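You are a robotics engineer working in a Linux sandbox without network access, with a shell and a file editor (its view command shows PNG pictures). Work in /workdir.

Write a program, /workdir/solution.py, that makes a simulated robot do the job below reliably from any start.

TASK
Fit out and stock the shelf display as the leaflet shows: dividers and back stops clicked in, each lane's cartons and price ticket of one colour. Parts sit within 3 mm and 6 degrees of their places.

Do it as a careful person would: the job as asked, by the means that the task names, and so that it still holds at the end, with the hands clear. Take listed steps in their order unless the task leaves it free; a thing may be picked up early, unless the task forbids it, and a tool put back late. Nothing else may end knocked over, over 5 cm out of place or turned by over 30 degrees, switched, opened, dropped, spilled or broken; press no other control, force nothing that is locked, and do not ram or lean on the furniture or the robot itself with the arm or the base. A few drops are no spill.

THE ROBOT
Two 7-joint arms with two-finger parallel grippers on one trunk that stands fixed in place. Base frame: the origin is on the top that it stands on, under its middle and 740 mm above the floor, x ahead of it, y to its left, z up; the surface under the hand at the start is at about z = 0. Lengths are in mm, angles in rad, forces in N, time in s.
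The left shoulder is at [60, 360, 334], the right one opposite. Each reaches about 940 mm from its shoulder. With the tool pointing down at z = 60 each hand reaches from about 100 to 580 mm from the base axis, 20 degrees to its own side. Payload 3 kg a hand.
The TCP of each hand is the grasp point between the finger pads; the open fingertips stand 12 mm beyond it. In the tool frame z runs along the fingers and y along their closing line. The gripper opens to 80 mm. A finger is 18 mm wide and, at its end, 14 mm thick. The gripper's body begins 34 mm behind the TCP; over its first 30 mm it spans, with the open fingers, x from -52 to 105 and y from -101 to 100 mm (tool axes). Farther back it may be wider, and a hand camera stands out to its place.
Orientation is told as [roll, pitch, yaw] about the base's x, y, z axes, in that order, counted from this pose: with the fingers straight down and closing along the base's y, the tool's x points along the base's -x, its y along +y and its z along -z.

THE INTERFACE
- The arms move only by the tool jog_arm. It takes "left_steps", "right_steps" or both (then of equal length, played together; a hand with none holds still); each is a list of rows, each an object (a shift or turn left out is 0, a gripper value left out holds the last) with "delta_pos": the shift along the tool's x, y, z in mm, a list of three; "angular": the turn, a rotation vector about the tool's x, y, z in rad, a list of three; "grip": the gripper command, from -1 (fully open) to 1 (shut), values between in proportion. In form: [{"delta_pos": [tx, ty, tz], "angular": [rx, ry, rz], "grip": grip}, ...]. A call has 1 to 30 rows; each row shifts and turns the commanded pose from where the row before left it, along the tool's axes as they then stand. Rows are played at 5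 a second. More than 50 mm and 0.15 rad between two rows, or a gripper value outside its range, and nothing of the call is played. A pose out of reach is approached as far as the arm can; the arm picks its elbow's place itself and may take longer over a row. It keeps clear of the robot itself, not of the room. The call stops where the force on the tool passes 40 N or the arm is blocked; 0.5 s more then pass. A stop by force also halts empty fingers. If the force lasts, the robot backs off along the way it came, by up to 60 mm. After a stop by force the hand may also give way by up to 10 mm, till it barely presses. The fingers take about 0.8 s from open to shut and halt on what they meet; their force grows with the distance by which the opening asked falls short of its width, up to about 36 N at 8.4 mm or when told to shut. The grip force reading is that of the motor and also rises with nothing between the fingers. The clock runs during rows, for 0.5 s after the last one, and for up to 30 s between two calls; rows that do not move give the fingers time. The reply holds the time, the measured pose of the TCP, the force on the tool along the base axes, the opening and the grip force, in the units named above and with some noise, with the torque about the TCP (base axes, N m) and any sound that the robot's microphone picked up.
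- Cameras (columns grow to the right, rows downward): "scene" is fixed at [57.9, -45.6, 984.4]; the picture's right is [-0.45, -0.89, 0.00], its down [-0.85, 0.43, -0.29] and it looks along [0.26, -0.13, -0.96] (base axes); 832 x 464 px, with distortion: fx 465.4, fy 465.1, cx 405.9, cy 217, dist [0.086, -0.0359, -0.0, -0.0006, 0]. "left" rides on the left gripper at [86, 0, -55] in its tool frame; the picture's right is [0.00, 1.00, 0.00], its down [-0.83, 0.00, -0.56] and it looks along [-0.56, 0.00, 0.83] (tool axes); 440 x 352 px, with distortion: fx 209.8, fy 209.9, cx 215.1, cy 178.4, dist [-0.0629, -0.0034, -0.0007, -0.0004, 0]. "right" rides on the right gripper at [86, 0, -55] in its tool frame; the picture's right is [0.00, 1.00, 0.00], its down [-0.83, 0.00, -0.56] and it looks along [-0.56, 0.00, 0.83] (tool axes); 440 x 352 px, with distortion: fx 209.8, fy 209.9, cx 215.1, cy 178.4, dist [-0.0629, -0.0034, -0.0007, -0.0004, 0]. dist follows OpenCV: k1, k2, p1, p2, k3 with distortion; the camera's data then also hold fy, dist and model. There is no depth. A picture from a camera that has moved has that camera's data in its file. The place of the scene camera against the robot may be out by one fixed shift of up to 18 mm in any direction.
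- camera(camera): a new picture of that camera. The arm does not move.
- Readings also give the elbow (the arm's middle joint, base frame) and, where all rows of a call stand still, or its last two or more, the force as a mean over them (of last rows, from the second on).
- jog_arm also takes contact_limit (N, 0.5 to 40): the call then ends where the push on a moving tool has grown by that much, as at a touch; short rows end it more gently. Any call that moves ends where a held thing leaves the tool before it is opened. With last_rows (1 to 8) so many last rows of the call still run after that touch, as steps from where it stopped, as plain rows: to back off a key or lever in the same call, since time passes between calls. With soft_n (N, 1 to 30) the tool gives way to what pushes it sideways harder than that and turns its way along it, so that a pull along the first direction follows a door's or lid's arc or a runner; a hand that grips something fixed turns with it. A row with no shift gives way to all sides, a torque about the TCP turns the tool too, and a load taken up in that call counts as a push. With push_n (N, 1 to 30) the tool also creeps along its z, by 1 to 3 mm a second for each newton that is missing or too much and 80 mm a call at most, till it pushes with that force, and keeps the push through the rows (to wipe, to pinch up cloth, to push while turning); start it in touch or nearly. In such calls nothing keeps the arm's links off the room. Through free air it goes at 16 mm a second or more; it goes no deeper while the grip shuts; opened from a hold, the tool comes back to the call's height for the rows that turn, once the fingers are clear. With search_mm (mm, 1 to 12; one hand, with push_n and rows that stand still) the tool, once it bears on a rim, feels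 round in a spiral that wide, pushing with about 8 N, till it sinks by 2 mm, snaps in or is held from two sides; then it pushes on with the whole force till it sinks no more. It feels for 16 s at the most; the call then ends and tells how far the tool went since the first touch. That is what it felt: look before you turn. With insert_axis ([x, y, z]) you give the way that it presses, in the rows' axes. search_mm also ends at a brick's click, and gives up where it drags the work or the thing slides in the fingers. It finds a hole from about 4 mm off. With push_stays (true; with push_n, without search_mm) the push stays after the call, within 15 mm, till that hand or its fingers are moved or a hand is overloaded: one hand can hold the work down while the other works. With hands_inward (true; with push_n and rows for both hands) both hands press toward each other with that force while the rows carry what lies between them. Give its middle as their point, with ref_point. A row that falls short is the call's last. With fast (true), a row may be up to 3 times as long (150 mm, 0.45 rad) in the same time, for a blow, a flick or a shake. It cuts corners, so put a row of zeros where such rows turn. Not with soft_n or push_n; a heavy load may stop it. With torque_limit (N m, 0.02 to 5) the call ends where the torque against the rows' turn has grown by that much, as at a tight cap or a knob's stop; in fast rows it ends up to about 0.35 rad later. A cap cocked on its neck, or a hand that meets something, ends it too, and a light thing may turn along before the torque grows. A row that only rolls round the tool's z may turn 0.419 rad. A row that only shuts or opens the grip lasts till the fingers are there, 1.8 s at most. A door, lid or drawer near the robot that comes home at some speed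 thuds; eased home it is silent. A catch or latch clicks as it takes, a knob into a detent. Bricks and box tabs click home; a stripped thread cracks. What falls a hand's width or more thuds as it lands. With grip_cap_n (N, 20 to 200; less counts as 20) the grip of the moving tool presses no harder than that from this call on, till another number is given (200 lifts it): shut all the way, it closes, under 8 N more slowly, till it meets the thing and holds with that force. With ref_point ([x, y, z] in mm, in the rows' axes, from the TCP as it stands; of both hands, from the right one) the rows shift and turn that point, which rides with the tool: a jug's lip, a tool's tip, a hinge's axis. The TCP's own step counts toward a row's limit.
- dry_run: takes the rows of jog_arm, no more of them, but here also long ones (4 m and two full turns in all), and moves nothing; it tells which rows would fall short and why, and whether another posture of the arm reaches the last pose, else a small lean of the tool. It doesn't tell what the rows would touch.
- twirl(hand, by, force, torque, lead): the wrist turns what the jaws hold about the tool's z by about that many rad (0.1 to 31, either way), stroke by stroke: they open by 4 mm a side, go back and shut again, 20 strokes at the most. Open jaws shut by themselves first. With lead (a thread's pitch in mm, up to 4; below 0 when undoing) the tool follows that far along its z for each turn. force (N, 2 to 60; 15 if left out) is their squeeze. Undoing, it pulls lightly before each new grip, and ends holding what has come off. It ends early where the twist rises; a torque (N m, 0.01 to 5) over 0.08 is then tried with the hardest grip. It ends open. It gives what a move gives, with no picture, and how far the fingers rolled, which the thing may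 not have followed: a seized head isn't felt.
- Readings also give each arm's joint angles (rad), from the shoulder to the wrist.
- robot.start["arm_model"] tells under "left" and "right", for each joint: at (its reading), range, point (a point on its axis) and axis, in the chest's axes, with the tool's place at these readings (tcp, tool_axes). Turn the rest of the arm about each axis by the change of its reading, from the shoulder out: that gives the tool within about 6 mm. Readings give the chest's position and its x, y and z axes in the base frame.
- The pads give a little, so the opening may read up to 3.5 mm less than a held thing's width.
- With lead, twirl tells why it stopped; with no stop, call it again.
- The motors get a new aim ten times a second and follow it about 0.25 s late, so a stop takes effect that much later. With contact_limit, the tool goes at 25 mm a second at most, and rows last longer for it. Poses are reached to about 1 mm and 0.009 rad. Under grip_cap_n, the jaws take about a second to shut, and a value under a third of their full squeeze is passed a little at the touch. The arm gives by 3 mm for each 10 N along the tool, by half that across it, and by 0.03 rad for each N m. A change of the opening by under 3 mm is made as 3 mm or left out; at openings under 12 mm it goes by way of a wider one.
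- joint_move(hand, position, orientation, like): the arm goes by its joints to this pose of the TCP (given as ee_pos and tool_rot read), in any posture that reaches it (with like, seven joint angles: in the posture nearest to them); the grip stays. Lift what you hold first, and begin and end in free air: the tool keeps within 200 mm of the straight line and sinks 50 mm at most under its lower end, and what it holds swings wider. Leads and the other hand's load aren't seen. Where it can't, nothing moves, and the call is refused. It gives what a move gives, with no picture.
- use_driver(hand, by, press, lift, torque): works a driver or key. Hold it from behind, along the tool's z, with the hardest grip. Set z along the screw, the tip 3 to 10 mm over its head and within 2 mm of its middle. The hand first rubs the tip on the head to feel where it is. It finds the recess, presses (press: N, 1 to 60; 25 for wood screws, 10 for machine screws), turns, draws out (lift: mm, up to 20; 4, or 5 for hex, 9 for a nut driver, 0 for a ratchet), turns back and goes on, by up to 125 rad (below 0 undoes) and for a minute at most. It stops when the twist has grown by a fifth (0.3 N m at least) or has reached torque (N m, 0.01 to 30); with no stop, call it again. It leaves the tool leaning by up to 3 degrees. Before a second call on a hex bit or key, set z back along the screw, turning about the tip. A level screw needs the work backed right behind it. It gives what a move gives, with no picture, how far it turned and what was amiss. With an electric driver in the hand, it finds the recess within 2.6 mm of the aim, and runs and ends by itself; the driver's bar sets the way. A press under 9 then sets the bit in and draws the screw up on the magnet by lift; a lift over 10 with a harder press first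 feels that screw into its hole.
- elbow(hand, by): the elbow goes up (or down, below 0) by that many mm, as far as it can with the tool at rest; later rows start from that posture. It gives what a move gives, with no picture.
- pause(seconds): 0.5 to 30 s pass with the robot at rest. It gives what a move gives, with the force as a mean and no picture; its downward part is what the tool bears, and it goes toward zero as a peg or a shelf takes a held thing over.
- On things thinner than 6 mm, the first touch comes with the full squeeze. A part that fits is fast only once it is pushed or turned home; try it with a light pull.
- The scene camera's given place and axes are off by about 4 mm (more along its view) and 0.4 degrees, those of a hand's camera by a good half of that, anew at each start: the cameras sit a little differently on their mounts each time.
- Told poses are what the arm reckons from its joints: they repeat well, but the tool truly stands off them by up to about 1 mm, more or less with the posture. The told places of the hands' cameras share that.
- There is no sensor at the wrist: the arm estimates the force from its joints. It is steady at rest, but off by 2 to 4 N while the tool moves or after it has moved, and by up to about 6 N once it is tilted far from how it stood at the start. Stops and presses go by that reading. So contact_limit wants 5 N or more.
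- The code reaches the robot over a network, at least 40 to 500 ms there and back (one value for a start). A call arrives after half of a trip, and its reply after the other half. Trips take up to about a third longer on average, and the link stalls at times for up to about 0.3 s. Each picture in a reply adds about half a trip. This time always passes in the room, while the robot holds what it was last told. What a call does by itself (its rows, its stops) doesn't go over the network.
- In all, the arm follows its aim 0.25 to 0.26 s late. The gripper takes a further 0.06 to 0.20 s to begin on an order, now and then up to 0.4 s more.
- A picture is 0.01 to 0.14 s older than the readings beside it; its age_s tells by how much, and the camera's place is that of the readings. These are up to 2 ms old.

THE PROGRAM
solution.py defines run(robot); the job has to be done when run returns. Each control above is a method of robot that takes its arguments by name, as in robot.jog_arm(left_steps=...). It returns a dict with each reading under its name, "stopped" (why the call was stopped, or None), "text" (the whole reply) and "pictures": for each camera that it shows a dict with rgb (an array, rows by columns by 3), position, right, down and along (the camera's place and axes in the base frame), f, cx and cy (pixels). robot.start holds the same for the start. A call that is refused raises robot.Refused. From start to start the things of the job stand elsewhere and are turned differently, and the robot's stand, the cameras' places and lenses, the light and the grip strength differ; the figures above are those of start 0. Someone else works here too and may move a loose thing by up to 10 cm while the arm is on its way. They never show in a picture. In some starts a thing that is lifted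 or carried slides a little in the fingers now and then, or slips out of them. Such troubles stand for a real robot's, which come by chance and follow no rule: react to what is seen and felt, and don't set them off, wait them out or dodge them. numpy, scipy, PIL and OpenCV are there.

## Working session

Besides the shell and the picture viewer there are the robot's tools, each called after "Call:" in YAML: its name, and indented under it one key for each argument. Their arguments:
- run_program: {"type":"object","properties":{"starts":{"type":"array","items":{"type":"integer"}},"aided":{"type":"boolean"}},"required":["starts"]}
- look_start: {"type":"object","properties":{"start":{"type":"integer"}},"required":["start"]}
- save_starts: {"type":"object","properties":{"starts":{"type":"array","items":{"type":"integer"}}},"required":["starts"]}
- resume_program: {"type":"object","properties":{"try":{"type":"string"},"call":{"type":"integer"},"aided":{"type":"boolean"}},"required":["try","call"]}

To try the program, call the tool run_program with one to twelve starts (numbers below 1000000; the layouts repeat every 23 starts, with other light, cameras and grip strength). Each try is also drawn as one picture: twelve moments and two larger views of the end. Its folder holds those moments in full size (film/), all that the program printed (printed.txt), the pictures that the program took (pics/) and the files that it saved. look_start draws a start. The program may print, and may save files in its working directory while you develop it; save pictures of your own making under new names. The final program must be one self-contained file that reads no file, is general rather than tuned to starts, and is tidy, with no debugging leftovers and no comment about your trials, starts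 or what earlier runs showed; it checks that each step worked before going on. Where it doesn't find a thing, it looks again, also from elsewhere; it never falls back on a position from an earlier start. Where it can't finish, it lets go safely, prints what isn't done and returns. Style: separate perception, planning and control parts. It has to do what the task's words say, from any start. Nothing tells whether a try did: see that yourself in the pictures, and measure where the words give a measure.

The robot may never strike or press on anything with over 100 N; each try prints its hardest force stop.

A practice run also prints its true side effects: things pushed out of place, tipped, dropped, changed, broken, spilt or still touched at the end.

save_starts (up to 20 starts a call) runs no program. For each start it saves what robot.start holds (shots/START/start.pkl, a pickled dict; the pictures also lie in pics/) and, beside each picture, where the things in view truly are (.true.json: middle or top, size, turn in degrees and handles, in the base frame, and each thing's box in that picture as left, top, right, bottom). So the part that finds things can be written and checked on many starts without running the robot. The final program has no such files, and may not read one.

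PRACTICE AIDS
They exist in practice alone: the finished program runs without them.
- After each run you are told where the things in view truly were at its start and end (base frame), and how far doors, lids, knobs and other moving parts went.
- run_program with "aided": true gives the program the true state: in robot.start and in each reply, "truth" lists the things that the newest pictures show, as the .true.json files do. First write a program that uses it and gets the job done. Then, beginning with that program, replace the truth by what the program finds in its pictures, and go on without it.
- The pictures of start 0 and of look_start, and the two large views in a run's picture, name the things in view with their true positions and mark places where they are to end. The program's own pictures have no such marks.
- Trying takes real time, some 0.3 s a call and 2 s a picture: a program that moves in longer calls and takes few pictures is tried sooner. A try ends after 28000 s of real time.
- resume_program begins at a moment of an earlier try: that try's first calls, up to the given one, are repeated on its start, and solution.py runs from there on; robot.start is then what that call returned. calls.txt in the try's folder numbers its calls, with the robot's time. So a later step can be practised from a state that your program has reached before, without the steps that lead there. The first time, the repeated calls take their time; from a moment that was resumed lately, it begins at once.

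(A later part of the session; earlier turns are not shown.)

```bash
cd /workdir && cat > /tmp/a.py <<'E'
exec(open('/workdir/dev/load.py').read()); exec(open('/workdir/dev/why.py').read())
place=Run((32,21)).place(540); part=near(place,(230,-280),FENCE)
around, lifted = place.room()[1:] + place.things([part]) + FOOT_ROOM + BRINK, shifted(part.pose, Z)
print(part.kind.boxes.at(lifted).gap(around), part.middle(), P(place.base),P(place.boards[TRAY]))
print(part.boxes().corners().round())
for heading in np.arange(4,12) * np.pi / 8:
    print(round(heading,2),[ (round(float(Boxes.joined(map(part.kind.boxes.at, spaced([lifted, shifted(lifted, l*rot_z(heading)@X)], 10))).gap(around)),1), (lambda a:a and round(float(a.cost),1))(best_access(Station(place,part,shifted(part.pose,l*rot_z(heading)@X)),True,7.0))) for l in (30,60,90)])
why(place,part,top=4,grasps=touches(part))
E
python3 /tmp/a.py | cut -c1-200
```

```text
-0.24773848337566218 [ 233.56 -261.66    6.32] [ 348.  -158.2    0.   -93.2    0. ] [ 263.3 -401.5    0.   -89.9    0. ]
[[[ 208. -275.    3.]
  [ 217. -238.    4.]
  [ 208. -275.    0.]
  [ 217. -238.    1.]
  [ 250. -285.   12.]
  [ 259. -248.   12.]
  [ 250. -285.    9.]
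  [ 259. -248.    9.]]]
1.57 [(-5.2, None), (-5.2, None), (-5.2, None)]
1.96 [(-4.6, None), (-4.6, None), (-4.6, None)]
2.36 [(-3.5, None), (-2.6, None), (-2.0, None)]
2.75 [(-0.2, None), (-1.4, None), (-1.0, None)]
3.14 [(-0.2, None), (-0.2, None), (-2.0, None)]
3.53 [(-3.8, None), (-3.4, None), (-9.9, None)]
3.93 [(-6.5, None), (-6.2, None), (-7.8, None)]
4.32 [(-6.7, None), (-6.7, None), (-6.7, None)]
[ 229.1 -280.1    6.1  -13.7   89.3] {'l:ACC': 13, 'r:ACC': 7, 'r:noway': 6, 'l:hand-': 177, 'r:hand-': 187, 'l:arm-': 42, 'r:noik-': 14, 'r:arm-': 37, 'l:noik-': 19, 'l:noway': 1, 'r:arm': 1}
  104 l w0 tip[-15.  -1.  19.] z[-0.2   0.98 -0.01] x[ 1. -0.] palm room/things/foot [30. 12.  8.] fing 4.8 arm 53 (L6 box58 102) q[ 0.5  1.1  1.   1.7 -1.2  0.9 -1.2] 1.2
  104 r w0 tip[-15.  -1.  19.] z[-0.2   0.98 -0.01] x[ 1. -0.] palm room/things/foot [30. 12.  8.] fing 4.8 arm 70 (L6 box58 102) q[ 0.8  0.3  0.   2.8  2.7 -0.   1.3] 6.4
  104 l w0 tip[-15.  -1.  19.] z[-0.2   0.98 -0.01] x[0.9 0.5] palm room/things/foot [30. 13. 30.] fing 4.8 arm 53 (L6 box58 102) q[ 0.6  1.   0.8  1.8 -1.   0.8 -0.7] 1.0
  104 l w0 tip[-15.  -1.  19.] z[-0.2   0.98 -0.01] x[0.5 0.9] palm room/things/foot [30. 17. 15.] fing 4.8 arm 53 (L4 box4 71) q[ 0.4  1.3  1.1  1.7 -1.4  1.1 -0.1] 1.9
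```

```bash
cd /workdir && cat > /tmp/e.py <<'E'
exec(open('dev/sub.py').read())
sub('e_zwatch.py','''    def _settled(self, kind, where):
        """The pose in which the part rests squarely on what is under it, if that is near."""
        rest, middle = kind.rest_of(where), apply(where, kind.middle)
        square = flat_pose(0, 0, yaw_of(where @ inverse(rest)), self.place.floor_at(middle) or 0.0) @ rest
        square = shifted(square, (middle - apply(square, kind.middle)) * (1, 1, 0))
        return where if differ(kind, where, square, 1.8, 0.06) else square

''','','''        place.note(part, self._settled(part.kind, where))
''','''        settled = place.settled(part.kind, where)
        place.note(part, where if differ(part.kind, where, settled, 1.8, 0.06) else settled)
''')
sub('e_workplace.py','''    def is_open_ground(self, points):''','''    def settled(self, kind, where):
        """The nearest pose in which a part rests squarely on what is under it."""
        rest, middle = kind.rest_of(where), apply(where, kind.middle)
        square = flat_pose(0, 0, yaw_of(where @ inverse(rest)), self.floor_at(middle) or 0.0) @ rest
        return shifted(square, (middle - apply(square, kind.middle)) * (1, 1, 0))

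    def is_open_ground(self, points):''')
sub('g_tasks.py','''            end = Station(place, part, shifted(part.pose, shift))
            if access := best_access(end, True, 7.0):
                end.cost = access.cost + length / 100
                ends.append(end)
''','''            end = shifted(part.pose, shift)
            if access := best_access(Station(place, part, place.settled(part.kind, end)), True, 7.0):
                ends.append(Station(place, part, end, access.cost + length / 100))
''')
E
python3 /tmp/e.py; grep -n "_settled" src/*.py dev/*.py; cat > dev/resume.py <<'E'

def run(robot):
    job=Job(robot); restore(job,SAVED['state']); n=[0]; f=job.handler.perform
    def perform(c):
        n[0]+=1
        if n[0]>SAVED['count']: raise _Cap()
        f(c)
    job.handler.perform=perform; job.assemble()
E
cat > dev/res.sh <<'E'
#!/bin/bash
# res.sh RUN START CALL COUNT -> build that resumes the job from a traced state
cd /workdir; python3 - "$@" <<'P'
import sys,pickle
r,s,c,n=map(int,sys.argv[1:5]); S=pickle.load(open(f'runs/{r:03d}_start{s}/states.pkl','rb')); pickle.dump(dict(state=S[c],count=n),open('/tmp/sv.pkl','wb'))
P
python3 dev/embed.py /tmp/sv.pkl > /tmp/sv.py; dev/build.sh /tmp/sv.py dev/resume.py
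E
chmod +x dev/res.sh; sed -i 's/_CAP=\[14\]/_CAP=[30]/' dev/trace.py; dev/res.sh 32 21 533 4
```

```text
dev/plancase.py:25:        W.note(q,Watch(W)._settled(q.kind,c.target.where),c.target.seat); q.moves+=1
built
```

Call:
resume_program:
  try: "032_start21"
  call: 533
  aided: true

```text
start 21: the program ran to its end; ended at 1593 s after 181 calls; force stops 0; side effects: none; picture: runs/035_start21/film.png
truly, at the start (base frame, mm): display base middle [349.0, -158.0, 14.0], turned -93.0 degrees; front fence middle [263.0, -327.0, 27.0], turned -90.0 degrees; price ticket middle [215.0, -402.0, 23.0], turned -90.0 degrees; descaler carton middle [345.0, -570.0, 40.0], turned 169.0 degrees; descaler carton middle [480.0, -418.0, 40.0], turned -110.0 degrees; front fence middle [263.0, -402.0, 27.0], turned -90.0 degrees; price ticket middle [215.0, -477.0, 23.0], turned -90.0 degrees; drain cleaner carton middle [402.0, -325.0, 40.0], turned -87.0 degrees; drain cleaner carton middle [519.0, -506.0, 40.0], turned -55.0 degrees; front fence middle [263.0, -477.0, 27.0], turned -90.0 degrees; price ticket middle [215.0, -327.0, 23.0], turned -90.0 degrees; cistern block carton middle [406.0, -427.0, 40.0], turned -82.0 degrees; cistern block carton middle [505.0, -322.0, 40.0], turned -86.0 degrees; display header middle [324.0, 168.0, 71.0], turned -69.0 degrees; lane divider middle [154.0, 176.0, 33.0], turned -69.0 degrees; lane divider middle [171.0, 133.0, 33.0], turned -69.0 degrees
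truly, at the end (base frame, mm): display base middle [347.0, -159.0, 14.0], turned -93.0 degrees; front fence middle [283.0, -156.0, 26.0], turned -93.0 degrees; price ticket middle [215.0, -402.0, 23.0], turned -90.0 degrees; descaler carton middle [256.0, -593.0, 25.0], turned 59.0 degrees; descaler carton middle [349.0, -93.0, 47.0], turned 88.0 degrees; front fence middle [279.0, -221.0, 26.0], turned 86.0 degrees; price ticket middle [215.0, -477.0, 23.0], turned -90.0 degrees; drain cleaner carton middle [402.0, -325.0, 40.0], turned -87.0 degrees; drain cleaner carton middle [519.0, -506.0, 40.0], turned -55.0 degrees; front fence middle [287.0, -89.0, 26.0], turned -93.0 degrees; price ticket middle [215.0, -327.0, 23.0], turned -90.0 degrees; cistern block carton middle [406.0, -427.0, 40.0], turned -82.0 degrees; cistern block carton middle [505.0, -322.0, 40.0], turned -86.0 degrees; display header middle [324.0, 168.0, 71.0], turned -69.0 degrees; lane divider middle [342.0, -258.0, 32.0], turned -93.0 degrees; lane divider middle [352.0, -60.0, 32.0], turned -93.0 degrees
CAPPED
real 428 cpu 139 sim 1593 calls 180 setbacks 1 open 0 mem 339
```

```bash
cd /workdir && dev/tx.sh 35 21 0 200 | grep -E "CARRY|CHANGED|SETBACK|review|take|jog" | cut -c1-170 | head -30; python3 dev/calls.py 35 21 8 16 | cut -c1-200
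```

```text
 19 1246.1 review orange ticket [214.8 -477.8] [-0.1 0 0 0 0 0.3] m0.48 n90 t0.2 v3 | true [0.2 0.7 0.] dyaw -0 tilt 0/0
 19 1246.1 review fence [229.1 -280.1] [-7.1 -3.2 22.9 -13.2 147.5 -0.1] m0.92 n303 t0.0 v3 | true [-0 0.1 -0.1] dyaw 1 tilt 91/87
 19 1246.1 CHANGED fence [227.1 -256.1 8.2 -161.8 87.3] | true [-0 0.1 -0.1] dyaw 1 tilt 91/87
 19 1246.1 CARRY fence [227.1 -256.1 8.2 -161.8 87.3] -> [259.7 -154.1 7 86.7 0.] rest HANDOVER cost 17.2
 take left c0.9 w38 o52.0 tip[0 1 19.] lean3 n2 h140 q[0.4 0.9 1.2 1.8 -0.9 1.1 -1.]
 71 1360.9 review fence [258.9 -154.1] [-0.4 -0.8 0 0 0 -0.6] m0.75 n76 t0.0 v1 | true [-0.7 -0.5 0.] dyaw 1 tilt 180/0
 73 1365.4 CARRY fence [258.9 -154.1 7 87 0.] -> [282.9 -155.4 7 -93 0.] seat cost 1.3
 take left c0.8 w3 o17.0 tip[0 0 21.] lean0 n2 h140 q[0.2 0.3 1 2.2 -0.4 0.8 -3.3]
 107 1425.7 review fence* [283.1 -155.9] [-0.4 0.4 0 0 0 0.1] m0.78 n56 t0.0 v1 | true [-0.5 -0.4 0.] dyaw 0 tilt 180/0
 121 1449.5 CARRY blue carton [345.8 -568.5 0 -11.2 0.] -> [347.7 -92.7 7 -93 0.] seat cost 2.2
 take right c1.4 w50 o64.0 tip[0 0 54.] lean0 n2 h140 q[-0.7 -0.5 0 2.8 0 0.8 1.1]
 136 1496.9 jog [346.2 -568.1 237.2] [-0.4 0.6 -0.2] row 15 (right hand): the held thing left the tool; the commanded pose is now the measured one ['heard: thud']
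 136 1496.9 SETBACK the blue carton slipped out of the fingers
 147 1518.0 CHANGED blue carton [294.5 -579.5 25 -45.3 90.] | true [-0.5 -1.1 -0.] dyaw -76 tilt 90/90
 147 1518.0 CARRY blue carton [480.2 -417.7 0 68.8 0.] -> [348 -92.3 7 -93.4 0.] seat cost 1.1
 take right c0.4 w50 o64.0 tip[0 0 54.] lean0 n2 h140 q[-0.1 -0.2 -0.1 2.6 -0 0.8 0.3]
 178 1588.8 review blue carton* [347.1 -93.2] [-0.1 0.6 0 0 0 0.5] m0.55 n134 t1.0 v1 | true [1.3 0.1 0.] dyaw 0 tilt 0/0
8 joi l [535.1  17.7 405.4] [0. 1. 0.] 79.9   
9 joi l [ 413.7 -139.6  257.2] [ 1. -1. -0.] 79.9   
10 joi l [ 237.1 -251.3  240.6] [0. 1. 0.] 79.9   
11 joi l [ 237.  -251.1  181.1] [ 0. -2.  1.] 79.9   
13 jog l [ 237.3 -251.1  200.9] [-0. -1.  1.] 79.9   
14 joi l [ 253.6 -263.   400. ] [ 2. -0. -0.] 79.9   
15 joi l [ 253.5 -262.5  180.6] [-0. -1. -0.] 79.9   
```

```bash
cd /workdir && sed -i 's/Watch(W)._settled(q.kind,c.target.where)/c.target.where/' dev/plancase.py; cat > /tmp/a.py <<'E'
exec(open('/workdir/dev/load.py').read()); exec(open('/workdir/dev/why.py').read())
place=Run((32,21)).place(540); part=near(place,(230,-280),FENCE)
for h,l in ((3.14,30),(3.14,60),(2.75,60),(2.36,90)):
    e=place.settled(FENCE,shifted(part.pose,l*rot_z(h)@X)); why(place,part,e,top=2)
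E
python3 /tmp/a.py | cut -c1-200
```

```text
[ 199.1 -280.1    1.5  -13.7   90. ] {'l:hand-': 16, 'r:hand-': 16}
  -27 l w44 tip[ 0.  1. 10.] z[0. 1. 0.] x[0.2 1. ] palm room/things/foot [ 30.   9. -25.] fing -0.1 arm 26 (L6 box61 96) q[ 1.2  0.8  0.2  1.8 -0.2  0.6 -0.3] False
  -27 r w44 tip[ 0.  1. 10.] z[0. 1. 0.] x[0.2 1. ] palm room/things/foot [ 30.   9. -25.] fing -0.1 arm 38 (L6 box61 96) q[ 0.3  0.3  0.   2.9 -2.8  0.  -1.3] False
[ 169.1 -280.     1.5  -13.7   90. ] {'l:hand-': 16, 'r:hand-': 16}
  -16 l w44 tip[ 0.  0. 24.] z[ 0.    0.71 -0.71] x[-0.2 -0.7] palm room/things/foot [  3. -14.  15.] fing -4.9 arm 59 (L6 box57 68) q[1.1 0.8 0.3 1.9 2.3 0.3 0.3] False
  -16 r w44 tip[ 0.  0. 24.] z[ 0.    0.71 -0.71] x[-0.2 -0.7] palm room/things/foot [  3. -14.  15.] fing -4.9 arm 68 (L6 box57 68) q[ 1.7  0.4 -0.6  2.9  0.1  0.7 -0.3] False
[ 173.6 -257.2    1.5  -13.7   90. ] {'l:hand-': 16, 'r:hand-': 16}
  -15 l w44 tip[ 0.  0. 24.] z[ 0.    0.71 -0.71] x[-0.2 -0.7] palm room/things/foot [  3. -13.  30.] fing -4.9 arm 62 (L6 box57 62) q[ 0.6  0.9  0.7  1.9  2.8  0.1 -0.5] False
  -15 r w44 tip[ 0.  0. 24.] z[ 0.    0.71 -0.71] x[-0.2 -0.7] palm room/things/foot [  3. -13.  30.] fing -4.9 arm 62 (L6 box57 62) q[ 1.7  0.4 -0.5  2.8  0.1  0.7 -0.3] False
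[ 165.2 -216.7    1.5  -13.7   90. ] {'l:hand-': 16, 'r:hand-': 16}
  -0 l w44 tip[ 0.  1. 10.] z[0. 1. 0.] x[0.2 1. ] palm room/things/foot [30.  6. 21.] fing 0.7 arm 30 (L5 box67 83) q[ 0.8  0.8  0.6  2.  -0.8  0.6  0.1] False
  -0 r w44 tip[ 0.  1. 10.] z[0. 1. 0.] x[0.2 1. ] palm room/things/foot [30.  6. 21.] fing 0.7 arm 80 (L5 box49 121) q[ 0.8  0.3  0.   2.8 -2.8  0.  -0.9] False
```

```bash
cd /workdir && cat > /tmp/e.py <<'E'
exec(open('dev/sub.py').read())
sub('g_tasks.py','''    room = min(part.kind.boxes.at(lifted).gap(around), 3.0) - 0.5
    for heading''','''    room = min(part.kind.boxes.at(lifted).gap(around), 3.0) - 2.0
    more = rough_grasps(replace(part, pose=place.settled(part.kind, part.pose)))
    for heading''','''place.settled(part.kind, end)), True, 7.0):''','''place.settled(part.kind, end)), True, 7.0, more):''')
E
python3 /tmp/e.py; cat > /tmp/a.py <<'E'
exec(open('/workdir/dev/load.py').read()); exec(open('/workdir/dev/why.py').read())
def acc(a): return f"{a.hand} c{a.cost:.1f} w{a.grasp.width:.0f} tip{apply(a.grasp.tool,(0,0,12)).round(0)} lean{np.degrees(np.arccos(min(1,-a.tools[-1][2,2]))):.0f}"
for r,c,k in (((32,7),264,1),((32,21),540,2)):
    W=Run(r).place(c); seats=W.open_seats(STEPS[k]); t=time.time()
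    for f in (next_carry,rescue):
        x=f(W,seats); print(f.__name__,x and (x.source.part.name,P(x.source.where),P(x.target.where),acc(x.take)),round(time.time()-t))
import resource; print(resource.getrusage(0).ru_maxrss//1024)
E
python3 /tmp/a.py;  dev/res.sh 32 7 264 4
```

```text
next_carry None 1
rescue ('back stop', array([  94.3, -552.2,   17. ,   97.2,   90. ]), array([ 224.3, -552.2,   17. ,   97.2,   90. ]), 'right c3.9 w0 tip[ 1. -8. 42.] lean34') 59
next_carry None 1
rescue None 4
157
built
```

Call:
resume_program:
  try: "032_start7"
  call: 264
  aided: true

```text
start 7: the program ran to its end; ended at 853 s after 160 calls; force stops 0; side effects: none; picture: runs/036_start7/film.png
truly, at the start (base frame, mm): display base middle [305.0, -140.0, 14.0], turned -90.0 degrees; front fence middle [250.0, -332.0, 27.0], turned -89.0 degrees; price ticket middle [204.0, -408.0, 23.0], turned -89.0 degrees; descaler carton middle [446.0, -533.0, 40.0], turned 143.0 degrees; descaler carton middle [506.0, -326.0, 40.0], turned 177.0 degrees; front fence middle [252.0, -407.0, 27.0], turned -89.0 degrees; price ticket middle [206.0, -483.0, 23.0], turned -89.0 degrees; drain cleaner carton middle [139.0, -162.0, 40.0], turned -104.0 degrees; drain cleaner carton middle [459.0, -457.0, 40.0], turned 71.0 degrees; front fence middle [254.0, -482.0, 27.0], turned -89.0 degrees; price ticket middle [202.0, -333.0, 23.0], turned -89.0 degrees; cistern block carton middle [393.0, -348.0, 40.0], turned 99.0 degrees; cistern block carton middle [477.0, -262.0, 40.0], turned 110.0 degrees; display header middle [381.0, 165.0, 71.0], turned -82.0 degrees; lane divider middle [218.0, 213.0, 33.0], turned -82.0 degrees; lane divider middle [224.0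, 168.0, 33.0], turned -82.0 degrees
truly, at the end (base frame, mm): display base middle [305.0, -139.0, 14.0], turned -90.0 degrees; front fence middle [241.0, -205.0, 26.0], turned 90.0 degrees; price ticket middle [229.0, -418.0, 23.0], turned -80.0 degrees; front fence middle [241.0, -74.0, 26.0], turned -90.0 degrees; price ticket middle [241.0, -491.0, 23.0], turned -80.0 degrees; drain cleaner carton middle [139.0, -162.0, 40.0], turned -104.0 degrees; front fence middle [305.0, -481.0, 14.0], turned -80.0 degrees; price ticket middle [217.0, -344.0, 23.0], turned -80.0 degrees; cistern block carton middle [393.0, -348.0, 40.0], turned 99.0 degrees; cistern block carton middle [477.0, -262.0, 40.0], turned 110.0 degrees; display header middle [381.0, 165.0, 71.0], turned -82.0 degrees; lane divider middle [305.0, -40.0, 32.0], turned -90.0 degrees; lane divider middle [305.0, -106.0, 32.0], turned -90.0 degrees; lane divider middle [305.0, -238.0, 32.0], turned -90.0 degrees; lane divider middle [305.0, -172.0, 32.0], turned -90.0 degrees; back stop middle [339.0, -205.0, 36.0], turned -89.0 degrees
CAPPED
real 479 cpu 169 sim 853 calls 160 setbacks 0 open 0 mem 201
```

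```bash
cd /workdir && dev/tx.sh 36 7 0 200 | grep -E "CARRY|CHANGED|SETBACK|review|take|jog|SEARCH" | cut -c1-170 | head -30; python3 dev/calls.py 36 7 8 18 | cut -c1-200
```

```text
 3 509.3 CARRY back stop [94.3 -552.2 17 97.2 90.] -> [224.3 -552.2 17 97.2 90.] rest cost 9.6
 take right c3.9 w0 o14.0 tip[1 -8 42.] lean34 n3 h90 q[1.3 1.1 -1.6 2.9 0.7 1.2 -1.2]
 38 607.3 review fence [288.5 -483.9] [1 -0.8 0 0 0 -0.7] m0.22 n234 t0.0 v3 | true [12.1 3.1 0.] dyaw 1 tilt 40/0
 38 607.3 review back stop [223 -551.3] [-1.4 0 -3.7 0 0.8 0.] m0.64 n661 t1.0 v3 
 38 607.3 CHANGED fence [264.1 -335.8 8 -81.1 0.] | true [-0.1 -1.2 0.] dyaw 1 tilt 0/0
 38 607.3 CHANGED fence [276.3 -410.2 8 -80.7 0.] | true [0.7 0.2 0.] dyaw -0 tilt 0/0
 38 607.3 CHANGED fence [288.3 -483.5 13.1 -80.3 38.7] | true [-0.1 -0.4 -0.9] dyaw 0 tilt 40/39
 38 607.3 CHANGED green ticket [216.5 -344.3 8 -80.5 0.] | true [0.5 0.3 0.] dyaw 1 tilt 0/0
 38 607.3 CHANGED blue ticket [228.9 -418.1 8 -81.1 0.] | true [0.1 0.1 0.] dyaw 1 tilt 0/0
 38 607.3 CHANGED orange ticket [241.2 -491.5 8 -80.7 0.] | true [-0.2 0.5 0.] dyaw 1 tilt 0/0
 38 607.3 CHANGED back stop [219.5 -553.1 17 98.2 90.] 
 38 607.3 CARRY back stop [219.5 -553.1 17 98.2 90.] -> [338.4 -138.3 7 -90 0.] seat HANDOVER cost 11.0
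 take right c5.4 w36 o50.0 tip[0 -4 3.] lean15 n3 h140 q[-0.3 -0.6 -0.2 3 2.6 -0.2 -3.2]
 93 730.6 review back stop* [339.3 -139.4] [0.2 0 0 0 0 -0.4] m0.49 n109 t1.0 v1 
 95 735.8 CARRY fence [276.3 -410.2 8 -80.7 0.] -> [241.2 -73.6 7 -89.9 0.] seat cost 3.5
 take left c2.7 w3 o17.0 tip[0 0 27.] lean8 n2 h140 q[0.8 1.1 0.9 1 -0.8 1.2 0.2]
 127 790.5 review fence* [240.6 -74.] [-0.2 0.6 0 0 0 -0.3] m0.85 n62 t0.0 v1 | true [-0.1 -0.2 0.] dyaw 0 tilt 1/0
 129 795.6 CARRY fence [264.1 -335.8 8 -81.1 0.] -> [241.1 -206 7 90.2 0.] seat cost 4.9
 take left c0.8 w44 o58.0 tip[0 0 30.] lean15 n2 h140 q[0.8 0.8 0.6 1.3 -0.2 1.2 1.5]
 158 847.9 review fence* [241.1 -205.1] [0.4 -0.1 0 0 0 -0.1] m0.93 n74 t0.0 v1 | true [-0.2 -0.3 0.] dyaw -0 tilt 1/0
8 joi r [ 368.8 -298.4  340.3] [1. 2. 2.] 79.9   
9 joi r [ 372.5 -292.6  273.9] [2. 3. 3.] 79.9   
10 joi r [ 381.2 -301.4  245.8] [2. 2. 0.] 79.9   
11 joi r [ 353.1 -367.5  174.5] [2. 1. 0.] 79.9   
12 joi r [ 364.2 -449.2  231.2] [1. 0. 0.] 79.9   
13 joi r [ 211.3 -535.8  140.6] [ 2. -0.  0.] 79.9   
15 jog r [ 211.6 -535.7  140.7] [ 2. -0.  1.] 0.0   
16 jog r [ 143.5 -545.4   24.6] [ 2. -1.  0.] 0.0   
17 jog r [ 144.3 -545.1   19.3] [ 4.  3. 10.] 0.0 {'push_': 8.0}  
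18 jog r [ 230.1 -545.1   19. ] [-5.  0.  9.] 0.0 {'push_': 8.0}  
```

View /workdir/runs/036_start7/film.png

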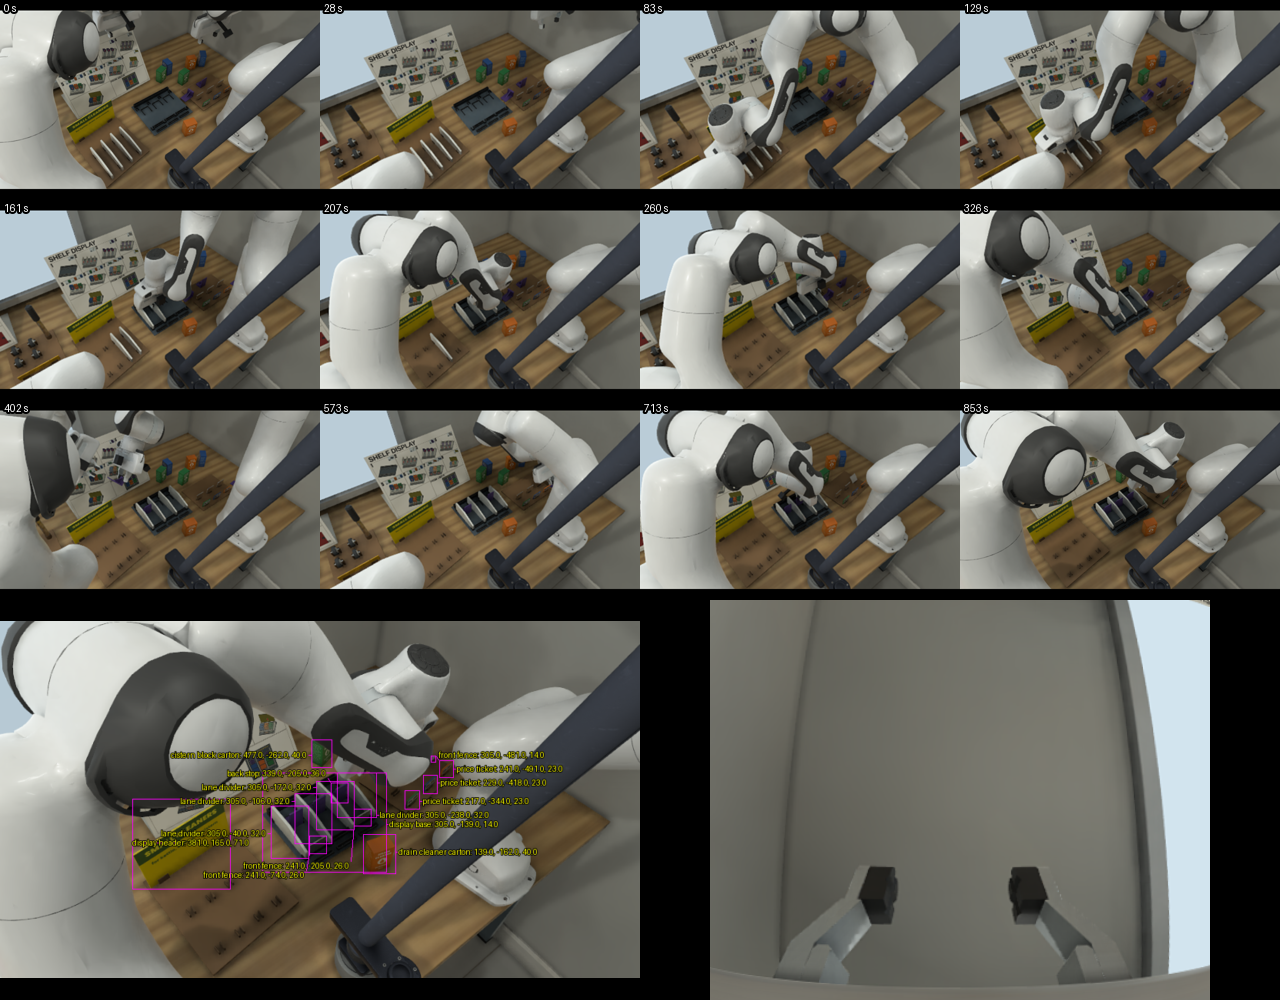

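```bash
cd /workdir && cat > /tmp/e.py <<'E'
s=open('src/g_tasks.py').read()
a=s.index('def raking('); b=s.index('def clearing_carry')
s=s[:a]+'''def raking(place, part):
    """A carry that draws a lying part along, with the fingertips on its top, to where it can be gripped."""
    def room_on_the_way(body, end):
        return Boxes.joined(body.at(shifted(where, Z)) for where in spaced([part.pose, end], 10)).gap(around)

    def trial(end, hand, touch):
        yield touch.cost + end.cost + 2 * USUAL_COST
        yield touch.cost + end.cost + USUAL_COST + float(source.least_cost(hand, touch, True))
        if room_on_the_way(hand_boxes(0).at(touch.tool), end.where) > 2.5:
            yield from direct_trial(source, end, hand, touch, False)

    source, around, ends = Station(place, part, part.pose), place.room()[1:] + place.things([part]) + FOOT_ROOM, []
    room = min(room_on_the_way(part.kind.boxes, part.pose), 3.0) - 2.0
    more = rough_grasps(replace(part, pose=place.settled(part.kind, part.pose)))
    for heading in np.arange(16) * np.pi / 8 if part.moves < MOST_MOVES and not is_upright(part.pose) else ():
        for length in (30, 60, 90, 130):
            end = shifted(part.pose, length * rot_z(heading) @ X)
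            if room_on_the_way(part.kind.boxes, end) < room or apply(end, part.kind.middle)[0] < BENCH_FRONT + 70:
                break
            if access := best_access(Station(place, part, place.settled(part.kind, end)), True, 7.0, more):
                ends.append(Station(place, part, end, float(access.cost) + length / 100))
    return cheapest(itertools.starmap(trial, itertools.product(ends, HANDS, touches(part))))


'''+s[b:]
s=s.replace('''BRINK = Boxes.spanning((-1000, BENCH_FRONT + 40, -2500, 2500, 0, 100))
''','')
open('src/g_tasks.py','w').write(s)
E
python3 /tmp/e.py; python3 /tmp/a.py;  dev/sb.sh 32 5 40 | cut -c1-170
```

```text
next_carry None 2
rescue ('back stop', array([  94.3, -552.2,   17. ,   97.2,   90. ]), array([  94.3, -582.2,   17. ,   97.2,   90. ]), 'right c3.9 w0 tip[ 1. -8. 42.] lean34') 92
next_carry None 1
rescue None 7
157

64 ! left arm was stopped (left hand): the held thing left the tool
64 ! divider slipped out of the fingers
73 = divider [221 -130 16 3 94] 
207 CARRY divider [511 -414 9 48 94] HO
220 ! fingers missed the divider
231 = divider [493 -413 3 -174 90] 
255 CARRY divider [517 -424 3 -135 90] HO
315 ! back stop is not seen where it was
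326 = back stop [267 -369 8 -86 0] 
358 CARRY back stop [306 -548 25 -140 90] HO
530 ! right arm was stopped (right hand): the held thing left the tool
530 ! fence slipped out of the fingers
542 = fence [501 -425 1 -49 90] T [1 0 0] 0 90/90
589 ! fingers missed the fence x2
630 ! fence needs another grasp
639 ! fence is not seen where it was
649 = fence [363 -147 2 87 69] T [1 -0 -0] 0 113/69
649 CARRY fence [363 -147 2 87 69] HO
737 CARRY fence [443 -165 1 45 90] HO
817 ! right arm was stopped (right hand): the held thing left the tool
817 ! blue carton slipped out of the fingers
825 = blue carton [446 -503 25 -128 90] T [0 0 -0] -41 90/90
908 ! left arm was stopped (left hand): the held thing left the tool
908 ! orange carton slipped out of the fingers
917 = orange carton [360 -193 17 -117 90] T [-0 -0 -0] -0 90/90
1170 ! right hand was stopped on its way down
1170 ! blue ticket slipped out of the fingers
1182 = blue ticket [300 -210 9 -90 80] 
```

```bash
cd /workdir && dev/tx.sh 32 5 542 650 | grep -vE "rack|tray|UPDATE|locate5" | cut -c1-190 | head -50; echo; dev/tx.sh 32 5 1140 1190 | grep -vE "rack|tray|UPDATE|locate5" | cut -c1-190
```

```text
 542 1113.9 base [0.8 0.8 0.6 0 0 0.1] m0.70 n734
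 542 1113.9 CHANGED fence [501.7 -425 1.5 -49.1 90.] | true [1 0.6 0.5] dyaw 0 tilt 90/90
 542 1113.9 CARRY fence [231.1 -434 8 -90.8 0.] -> [325.5 -143.7 7 -92.3 0.] rest cost 8.7
 take right c1.0 w44 o58.0 tip[0 0 24.] lean45 n2 h140 q[-0.2 -0.4 0 2.8 -0.2 1.5 -0.1]
 leave right c0.8 w44 o58.0 tip[0 0 24.] lean45 n2 h140 q[0.2 0 0.3 2.4 0.4 1.4 0.3]
 548 1143.3 locate3 fence [231 -433.7] [0 0.3 0 0 0 -0.5] m0.61 n84 t0.0 v1 | true [-0.2 -0.3 0.] dyaw 0 tilt 0/0
 548 1143.3 locate3 fence [231 -433.7] [0 0.2 0 0 0 -0.3] m0.72 n168 t0.0 v2 | true [-0.1 -0.3 0.] dyaw 0 tilt 0/0
 553 1149.8 shut 43.2 37.2 [1.1 -1.3 1.4] 
 560 1161.5 held [-0.1 0.4 -0.1 0.1 0 -0.1] [0.65, 0.64, 0.46, 0.82] | true [-0.5 -0.6 -0.1] dyaw 0 tilt 0/0
 560 1161.5 base [-0.9 -1.1 0 0 0 -0.1] m0.64 n1944
 562 1169.6 held [-13.3 0 8.9 0 -9.2 -0.] [0.65, 0.69, 0.63, 0.92] | true [-5.8 0.1 16.6] dyaw 1 tilt 0/9
 562 1169.6 base [0.1 0.1 -0.1 0 0 -0.] m0.63 n1460
 565 1174.3 ins [0.3 0.5 8.2] [0 -0.4 1.4] 
 566 1177.5 ins [0.2 0.5 -10.1] [0.6 -1.3 0.9] row 13 (right hand): touch 
 567 1182.3 ins [-0.8 -1.7 -17.4] [-0.4 -0.9 0.7] {'push_n': 8, 'search_mm': 3} row 10 (right hand): it sank and bears again, or is held from two sides; the commanded pos
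 568 1183.1 ins [-0.6 -1.3 -17.4] [-3.1 0.3 1.6] 
 572 1186.9 review fence [326.4 -144.8] [-0.1 0.7 0 0 0 0.1] m0.49 n95 t0.0 v1 | true [19.9 -2.3 -17.] dyaw 0 tilt 113/0
 574 1192.5 CARRY fence [326.4 -144.8 7 -92.5 0.] -> [305.3 -77.8 7 87.5 0.] seat cost 1.6
 take left c0.4 w3 o17.0 tip[0 0 21.] lean0 n2 h140 q[0.8 0.2 0.3 2.1 -0.1 0.8 -0.5]
 leave left c1.0 w3 o17.0 tip[0 0 21.] lean0 n2 h140 q[-0.4 0.8 1.5 2.3 -0.9 1.1 -3.]
 576 1210.8 PRINT refused 576 joint_move it found no way there; nothing moved [0 -0.9 0 2 0 1.2 0.]
 584 1226.1 locate3 fence [329.7 -143.3] [-0.2 1.7 0 0 0 2.7] m0.40 n78 t0.0 v1 | true [15.6 -3.9 -17.] dyaw -2 tilt 113/0
 584 1226.1 locate3 fence [329.7 -143.3] [-0.2 1.5 0 0 0 3.] m0.37 n142 t0.0 v2 | true [15.8 -3.9 -17.] dyaw -3 tilt 113/0
 588 1232.2 shut 0.0 28.1 [-0.4 0.3 1.] 
 589 1233.3 SETBACK the fingers missed the fence
 591 1238.6 LOOK AGAIN [331 -143 26.] []
 603 1260.7 base [0.1 0.3 0.6 0 0 0.] m0.68 n5521
 603 1260.7 review fence [330.9 -143.] [0.4 -2.2 1.7 12.1 -0.9 -3.5] m0.38 n252 t0.0 v3 | true [22.2 -3.9 -18.3] dyaw 1 tilt 113/12
 603 1260.7 CARRY fence [330.9 -143 7 -89.3 0.] -> [305 -77.7 7 87.6 0.] seat cost 3.6
 take right c1.6 w3 o17.0 tip[0 0 21.] lean0 n2 h140 q[0.5 -0.4 0.2 2.9 0.1 0.7 -1.]
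 leave right c1.9 w3 o17.0 tip[0 0 21.] lean0 n3 h140 q[-0.6 0.6 1.5 2.3 -0.6 1.3 -3.3]
 609 1299.3 locate3 fence [330.8 -146.7] [-0 0.7 0 0 0 -1.1] m0.38 n79 t0.0 v1 | true [15.5 -0.3 -17.] dyaw 2 tilt 113/0
 609 1299.3 locate3 fence [330.8 -146.7] [0.2 0.5 0 0 0 -0.9] m0.45 n143 t0.0 v2 | true [15.6 -0.1 -17.] dyaw 2 tilt 113/0
 613 1304.4 shut 0.0 26.1 [2 -2.4 -0.7] 
 614 1305.7 SETBACK the fingers missed the fence
 616 1311.0 LOOK AGAIN [331 -147 26.] []
 623 1324.3 base [-0.1 -0.2 0.5 0 0 0.] m0.70 n5496
 623 1324.3 review fence [331.6 -146.9] [-0.6 -0.8 0 0 0 0.6] m0.27 n284 t0.0 v3 | true [16.2 -0.7 -17.] dyaw 1 tilt 113/0
 623 1324.3 CARRY fence [331.6 -146.9 7 -93.5 0.] -> [305.1 -77.7 7 87.6 0.] seat cost 2.0
 take left c0.8 w3 o17.0 tip[0 0 21.] lean0 n2 h140 q[0 0.5 1.1 2.1 -0.6 0.9 -3.3]
 leave left c0.5 w3 o17.0 tip[0 0 21.] lean0 n2 h140 q[0.7 0.1 0.4 2.4 -0 0.7 -0.5]
 630 1365.3 SETBACK the fence needs another grasp
 630 1365.3 CARRY fence [330.1 -152.9 7 -92.2 0.] -> [305.1 -77.7 7 87.6 0.] seat cost 3.7
 take right c2.2 w3 o17.0 tip[0 0 27.] lean8 n2 h140 q[0.1 -0.6 0.6 2.9 0.7 0.7 1.8]
 leave right c0.6 w3 o17.0 tip[0 0 27.] lean8 n2 h140 q[0.7 -0.3 0.2 2.7 -0 0.8 -0.6]
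 639 1402.7 locate3 fence [331.2 -153.3] [-0 -0.9 0 0 0 -2.8] m0.21 n63 t0.0 v1 | true [16.8 6.2 -17.] dyaw 1 tilt 113/0
 639 1402.7 SETBACK the fence is not seen where it was
 641 1407.7 LOOK AGAIN [331 -153 26.] []
 649 1420.4 base [-0 0.2 0.5 0 0 -0.] m0.70 n5431
 649 1420.4 review fence [330.9 -153.3] [-0.2 -1.7 0 0 0 -0.4] m0.25 n280 t0.0 v3 | true [17.8 6.1 -17.] dyaw -2 tilt 113/0

1140 2423.6 LOOK AGAIN [238 -141 0.] []
1141 2426.0 PRINT refused 1141 joint_move it found no way there; nothing moved [0 -0.9 0 2 0 1.2 0.]
1151 2441.6 base [-0.1 0.2 0.3 0 0 -0.] m0.60 n4291
1151 2441.6 review back stop* [201.6 -205.4] [-0.2 -0.4 0 0 0 1.3] m0.39 n387 t0.8 v3 
1151 2441.6 review back stop* [204.3 -139.5] [0.3 -0.4 0 0 0 0.1] m0.47 n363 t0.9 v3 
1151 2441.6 review orange carton* [240.8 -141.] [-0.4 -0 0 0 0 0.] m0.50 n321 t0.8 v3 
1151 2441.6 CARRY blue ticket [183.4 -432.6 8 -90.5 0.] -> [323.5 -210.5 7 -92.4 0.] seat cost 4.4
 take right c1.8 w48 o62.0 tip[0 0 16.] lean50 n2 h140 q[-0.4 -0.4 0.2 2.9 -0.1 1.5 -0.2]
 leave right c0.7 w48 o62.0 tip[0 0 16.] lean50 n2 h140 q[0.1 0 0.3 2.4 0.3 1.5 0.2]
1157 2465.0 locate3 blue ticket [182.8 -433.] [-0.1 0.7 0 0 0 -0.8] m0.71 n58 t1.0 v1 
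1157 2465.0 locate3 blue ticket [182.8 -433.] [-0.1 0.3 0 0 0 -0.2] m0.77 n86 t0.9 v2 
1162 2471.6 shut 47.3 17.3 [3 -2.7 0.7] 
1169 2482.0 held [-0 -0 0 0 -0.2 -0.] [0.73, 0.74, 0.65, 0.85] 
1169 2482.0 base [-0.6 0.2 -0.2 0 0 0.1] m0.60 n1144
1170 2490.2 jog [331.8 -210.7 46.7] [2.1 -1.7 -0.1] row 30 (right hand): the held thing left the tool; the commanded pose is now the measured one 
1170 2490.2 SETBACK the right hand was stopped on its way down
1170 2490.2 SETBACK the blue ticket slipped out of the fingers
1172 2495.1 LOOK AGAIN [324 -210 113.] ['blue ticket']
1182 2509.1 base [0.4 0.1 0.3 0 0 -0.1] m0.61 n3591
1182 2509.1 review back stop* [201.3 -205.6] [-0.1 0.5 0 0 0 -1.4] m0.46 n181 t0.3 v3 
1182 2509.1 review back stop* [204.1 -139.7] [-0.1 0.5 0 0 0 -0.7] m0.49 n220 t0.8 v3 
1182 2509.1 CHANGED blue ticket [300.1 -210.8 9.5 -90.8 80.3] 
```

```bash
cd /workdir && cat dev/heldset.py | head -40; grep -h " held " runs/03[0-2]_*/trace.txt | python3 -c "
import sys,re,numpy as np
for l in sys.stdin:
    d=[float(x) for x in re.search(r'held \[(.*?)\]',l)[1].split()]; m=eval(re.search(r'\] (\[.*?\])',l)[1]); m=[x for x in m if x!='']
    t=re.findall(r'true \[(.*?)\]',l); e=np.linalg.norm([float(x) for x in t[0].split()]) if t else 0
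    if np.linalg.norm(d[:3])>3 or 60>e>3.5: print(re.sub(' +',' ',l.strip())[:140])
" | head -60
```

```text
# collects (kind,colour,initial held pose,[views],truth) from traced runs -> /tmp/held.pkl
exec(open('/workdir/dev/load.py').read())
import re
TN={'divider':'divider','back stop':'stop','fence':'fence','carton':'carton','ticket':'ticket','header':'header'}
def heldcases(run):
    R=Run(run); L={n:r for n,k,a,r in log(run)}; cur=None; out=[]
    for l in R.trace:
        m=re.match(r'\s*(\d+)\s+\S+\s+(.*)',l)
        if not m: continue
        c,t=int(m[1]),m[2]
        if t.startswith('CARRY'):
            q=re.match(r'CARRY (.*?) \[\s*(\S+)\s+(\S+)',t); W=R.place(c); cur=None
            if 'HANDOVER' in t: continue
            ps=[p for p in W.parts if p.name==q[1]]
            if ps: cur=dict(p=min(ps,key=lambda p:np.linalg.norm(p.pose[:2,3]-(float(q[2]),float(q[3])))),W=W,pre=[],held=[],run=run); out.append(cur)
        elif cur is None: continue
        elif re.match(r'locate[35] ',t) and 'shut' not in cur: cur['pre'].append(c)
        elif t.startswith('shut') and 'shut' not in cur: cur['shut']=L[c]
        elif t.startswith('held'): cur['held'].append(c)
    res=[]
    for k in out:
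        if 'shut' not in k or not k['held']: continue
        p=k['p']; V=[R.view(c) for c in k['pre']]; h=V[0].hand
        f=Watch(k['W']).locate(p,V,4.0); T=toolof(k['shut'],h); held=inverse(T)@f.pose
        g=min(GRASPS[p.kind],key=lambda g:apart(g.tool,inverse(held))[0]+50*apart(g.tool,inverse(held))[1])
        res.append((run,p.kind.name,p.colour,squared(held,g),g.width,k['held'][:2]))
    return res
if __name__=='__main__':
    pickle.dump(sum((heldcases((int(sys.argv[1]),int(s))) for s in sys.argv[2:]),[]),open('/tmp/held.pkl','wb'))Traceback (most recent call last):
  File "<string>", line 4, in <module>
    d=[float(x) for x in re.search(r'held \[(.*?)\]',l)[1].split()]; m=eval(re.search(r'\] (\[.*?\])',l)[1]); m=[x for x in m if x!='']
                         ~~~~~~~~~~~~~~~~~~~~~~~~~~~~~~^^^
TypeError: 'NoneType' object is not subscriptable
```

```bash
cd /workdir && cat > dev/held.py <<'E'
import sys,re,glob,numpy as np
n=0
for r in sys.argv[1:]:
 for f in sorted(glob.glob(f'/workdir/runs/{int(r):03d}_*/trace.txt')):
  for l in open(f):
    if m:=re.search(r'CARRY (?:blue |green |orange )?([a-z\' ]+) \[',l): name=m[1]
    if m:=re.search(r'leave \w+ \S+ (w\d+).*(lean\d+)',l): g=m[1]+' '+m[2]
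    if not re.search(r' held \[',l): continue
    n+=1
    d=[float(x) for x in re.search(r'held \[(.*?)\]',l)[1].split()]; m=re.search(r'\] (\[.*?\])',l)[1]
    t=re.findall(r'true \[(.*?)\]',l); e=np.linalg.norm([float(x) for x in t[0].split()]) if t else -1
    if np.linalg.norm(d[:3])>3 or 60>e>3.5: print(f.split('/')[3].replace('_start','/'),l.split()[0],name,g,'d%.0f'%np.linalg.norm(d[:3]),'r%.0f'%d[4],m,'err %.1f'%e)
print(n)
E
python3 dev/held.py 28 30 31 32
```

```text
028/0 287 back stop w4 lean0 d4 r-8 [0.3, 0.49, 0.44, 0.05] err -1.0
028/14 75 divider w7 lean0 d8 r-0 [0.48, 0.91, 0.92, 0.86] err -1.0
028/14 360 fence w44 lean15 d3 r-1 [0.33, 0.66, 0.29, 0.26] err 0.8
028/16 1758 ticket w48 lean22 d0 r0 [0.35, 0.35, 0.39, 0.4] err 4.2
028/16 1761 ticket w48 lean22 d0 r-0 [0.64, 0.64, 0.51, 0.53] err 3.9
028/16 1794 ticket w48 lean22 d0 r0 [0.36, 0.36, 0.38, 0.39] err 4.0
028/16 1833 ticket w48 lean22 d0 r-0 [0.68, 0.69, 0.46, 0.46] err 3.7
028/16 1869 ticket w48 lean22 d0 r-0 [0.62, 0.63, 0.46, 0.43] err 3.7
028/16 2014 ticket w48 lean22 d0 r-0 [0.45, 0.45, 0.22, 0.2] err 3.9
028/2 106 divider w7 lean15 d7 r-0 [0.37, 0.72, 0.73, 0.34] err -1.0
028/2 383 fence w44 lean15 d6 r3 [0.27, 0.47, 0.46, 0.18] err 0.4
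028/2 1185 ticket w48 lean14 d3 r-0 [0.56, 0.79, 0.59, 0.27] err 0.5
028/2 1200 ticket w48 lean14 d0 r-0 [0.25, 0.3, 0.26, 0.3] err 7.1
028/2 1203 ticket w48 lean14 d0 r0 [0.3, 0.33, 0.46, 0.48] err 7.6
028/4 405 fence w44 lean0 d0 r-0 [0.11, 0.1, 0.21, 0.2] err 3.8
028/4 408 fence w44 lean0 d0 r-0 [0.25, 0.25, 0.22, 0.2] err 3.8
028/5 391 fence w3 lean8 d5 r-2 [0.63, 0.9, 0.86, 0.67] err 0.8
031/15 238 back stop w4 lean0 d7 r1 [0.29, 0.55, 0.55, 0.41] err -1.0
032/12 314 back stop w4 lean0 d12 r-2 [0.14, 0.18, 0.25, 0.24] err -1.0
032/19 699 carton w34 lean60 d0 r-0 [0.03, 0.04, 0.05, 0.02] err 10.7
032/19 716 carton w34 lean60 d0 r-0 [0.04, 0.03, 0.03, 0.05] err 11.9
032/19 742 carton w34 lean60 d0 r-0 [0.04, 0.04, 0.04, 0.01] err 11.2
032/19 745 carton w34 lean60 d0 r-0 [0.0, 0.0, 0.0, 0.08] err 11.2
032/21 856 ticket w48 lean14 d0 r0 [0.38, 0.53, 0.22, 0.41] err 4.2
032/21 911 ticket w48 lean58 d1 r0 [0.62, 0.64, 0.6, 0.75] err 3.5
032/5 562 fence w44 lean45 d16 r-9 [0.65, 0.69, 0.63, 0.92] err 17.6
032/8 434 fence w3 lean45 d9 r4 [0.74, 0.88, 0.97, 0.96] err 7.3
1285
```

```bash
cd /workdir && cat > /tmp/a.py <<'E'
import sys; sys.argv=['x']
exec(open('/workdir/dev/heldset.py').read().split("if __name__")[0])
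ims=[]
for run,call in (((32,5),562),((32,8),434),((28,5),391)):
    cs=[c for c in heldcases(run) if call in c[5]]
    if not cs: print('none',run); continue
    _,k,col,held,w,calls=cs[0]; R=Run(run); W=R.place(call); v=R.view(call); p=Part(KINDS[k],col,None)
    W.parts.remove(min((q for q in W.parts if q.kind is p.kind),key=lambda q:np.linalg.norm(q.middle()-toolof(dict((n,r) for n,_,_,r in log(run) if n<calls[0] and r[v.hand+'_finger_gap']>w+3 and r[v.hand+'_ee_pos'][2]<80).popitem()[1],v.hand)[:3,3])))
    F=[]; f0=fit
    def fit(*a,**k): F.append(f0(*a,**k)); return F[-1]
    Watch(W).locate_held(p,held,v,.18); fit=f0
    print([(round(float(f.match),2),f.seen,D(inverse(v.tool@held)@f.pose).round().tolist()) for f in F])
    for f in (F[0],max(F[1:],key=lambda f:f.match)):
        ims.append(cropat(v,apply(F[0].pose,p.kind.middle),r=70,sc=3.5,trs=[Traces(v,p.edges.at(f.pose),W.things()+p.kind.boxes.at(f.pose),3)]))
save([ims[i] for i in (0,2,4,1,3,5) if i<len(ims)],3)
E
python3 /tmp/a.py
```

```text
[(0.64, 92, [-0.0, -1.0, -0.0, -1.0, 0.0, 0.0]), (0.69, 91, [-0.0, -1.0, -1.0, -2.0, 0.0, 0.0]), (0.64, 89, [0.0, -1.0, -7.0, -2.0, -0.0, 0.0]), (0.91, 34, [0.0, 9.0, -17.0, 9.0, -0.0, 0.0])]
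[(0.73, 48, [-0.0, 0.0, -0.0, -0.0, -0.0, -0.0]), (0.88, 48, [1.0, 0.0, -3.0, -0.0, -0.0, -0.0]), (0.97, 33, [-3.0, 0.0, -8.0, 0.0, 4.0, -0.0]), (0.96, 29, [-6.0, -0.0, -13.0, -0.0, 7.0, -0.0])]
[(0.63, 67, [0.0, -0.0, -0.0, 0.0, 0.0, -0.0]), (0.9, 52, [-2.0, -0.0, -6.0, 0.0, 2.0, -0.0]), (0.88, 52, [-1.0, -0.0, -7.0, -0.0, 1.0, -0.0]), (0.67, 42, [-1.0, -0.0, -17.0, -0.0, 1.0, -0.0])]
```

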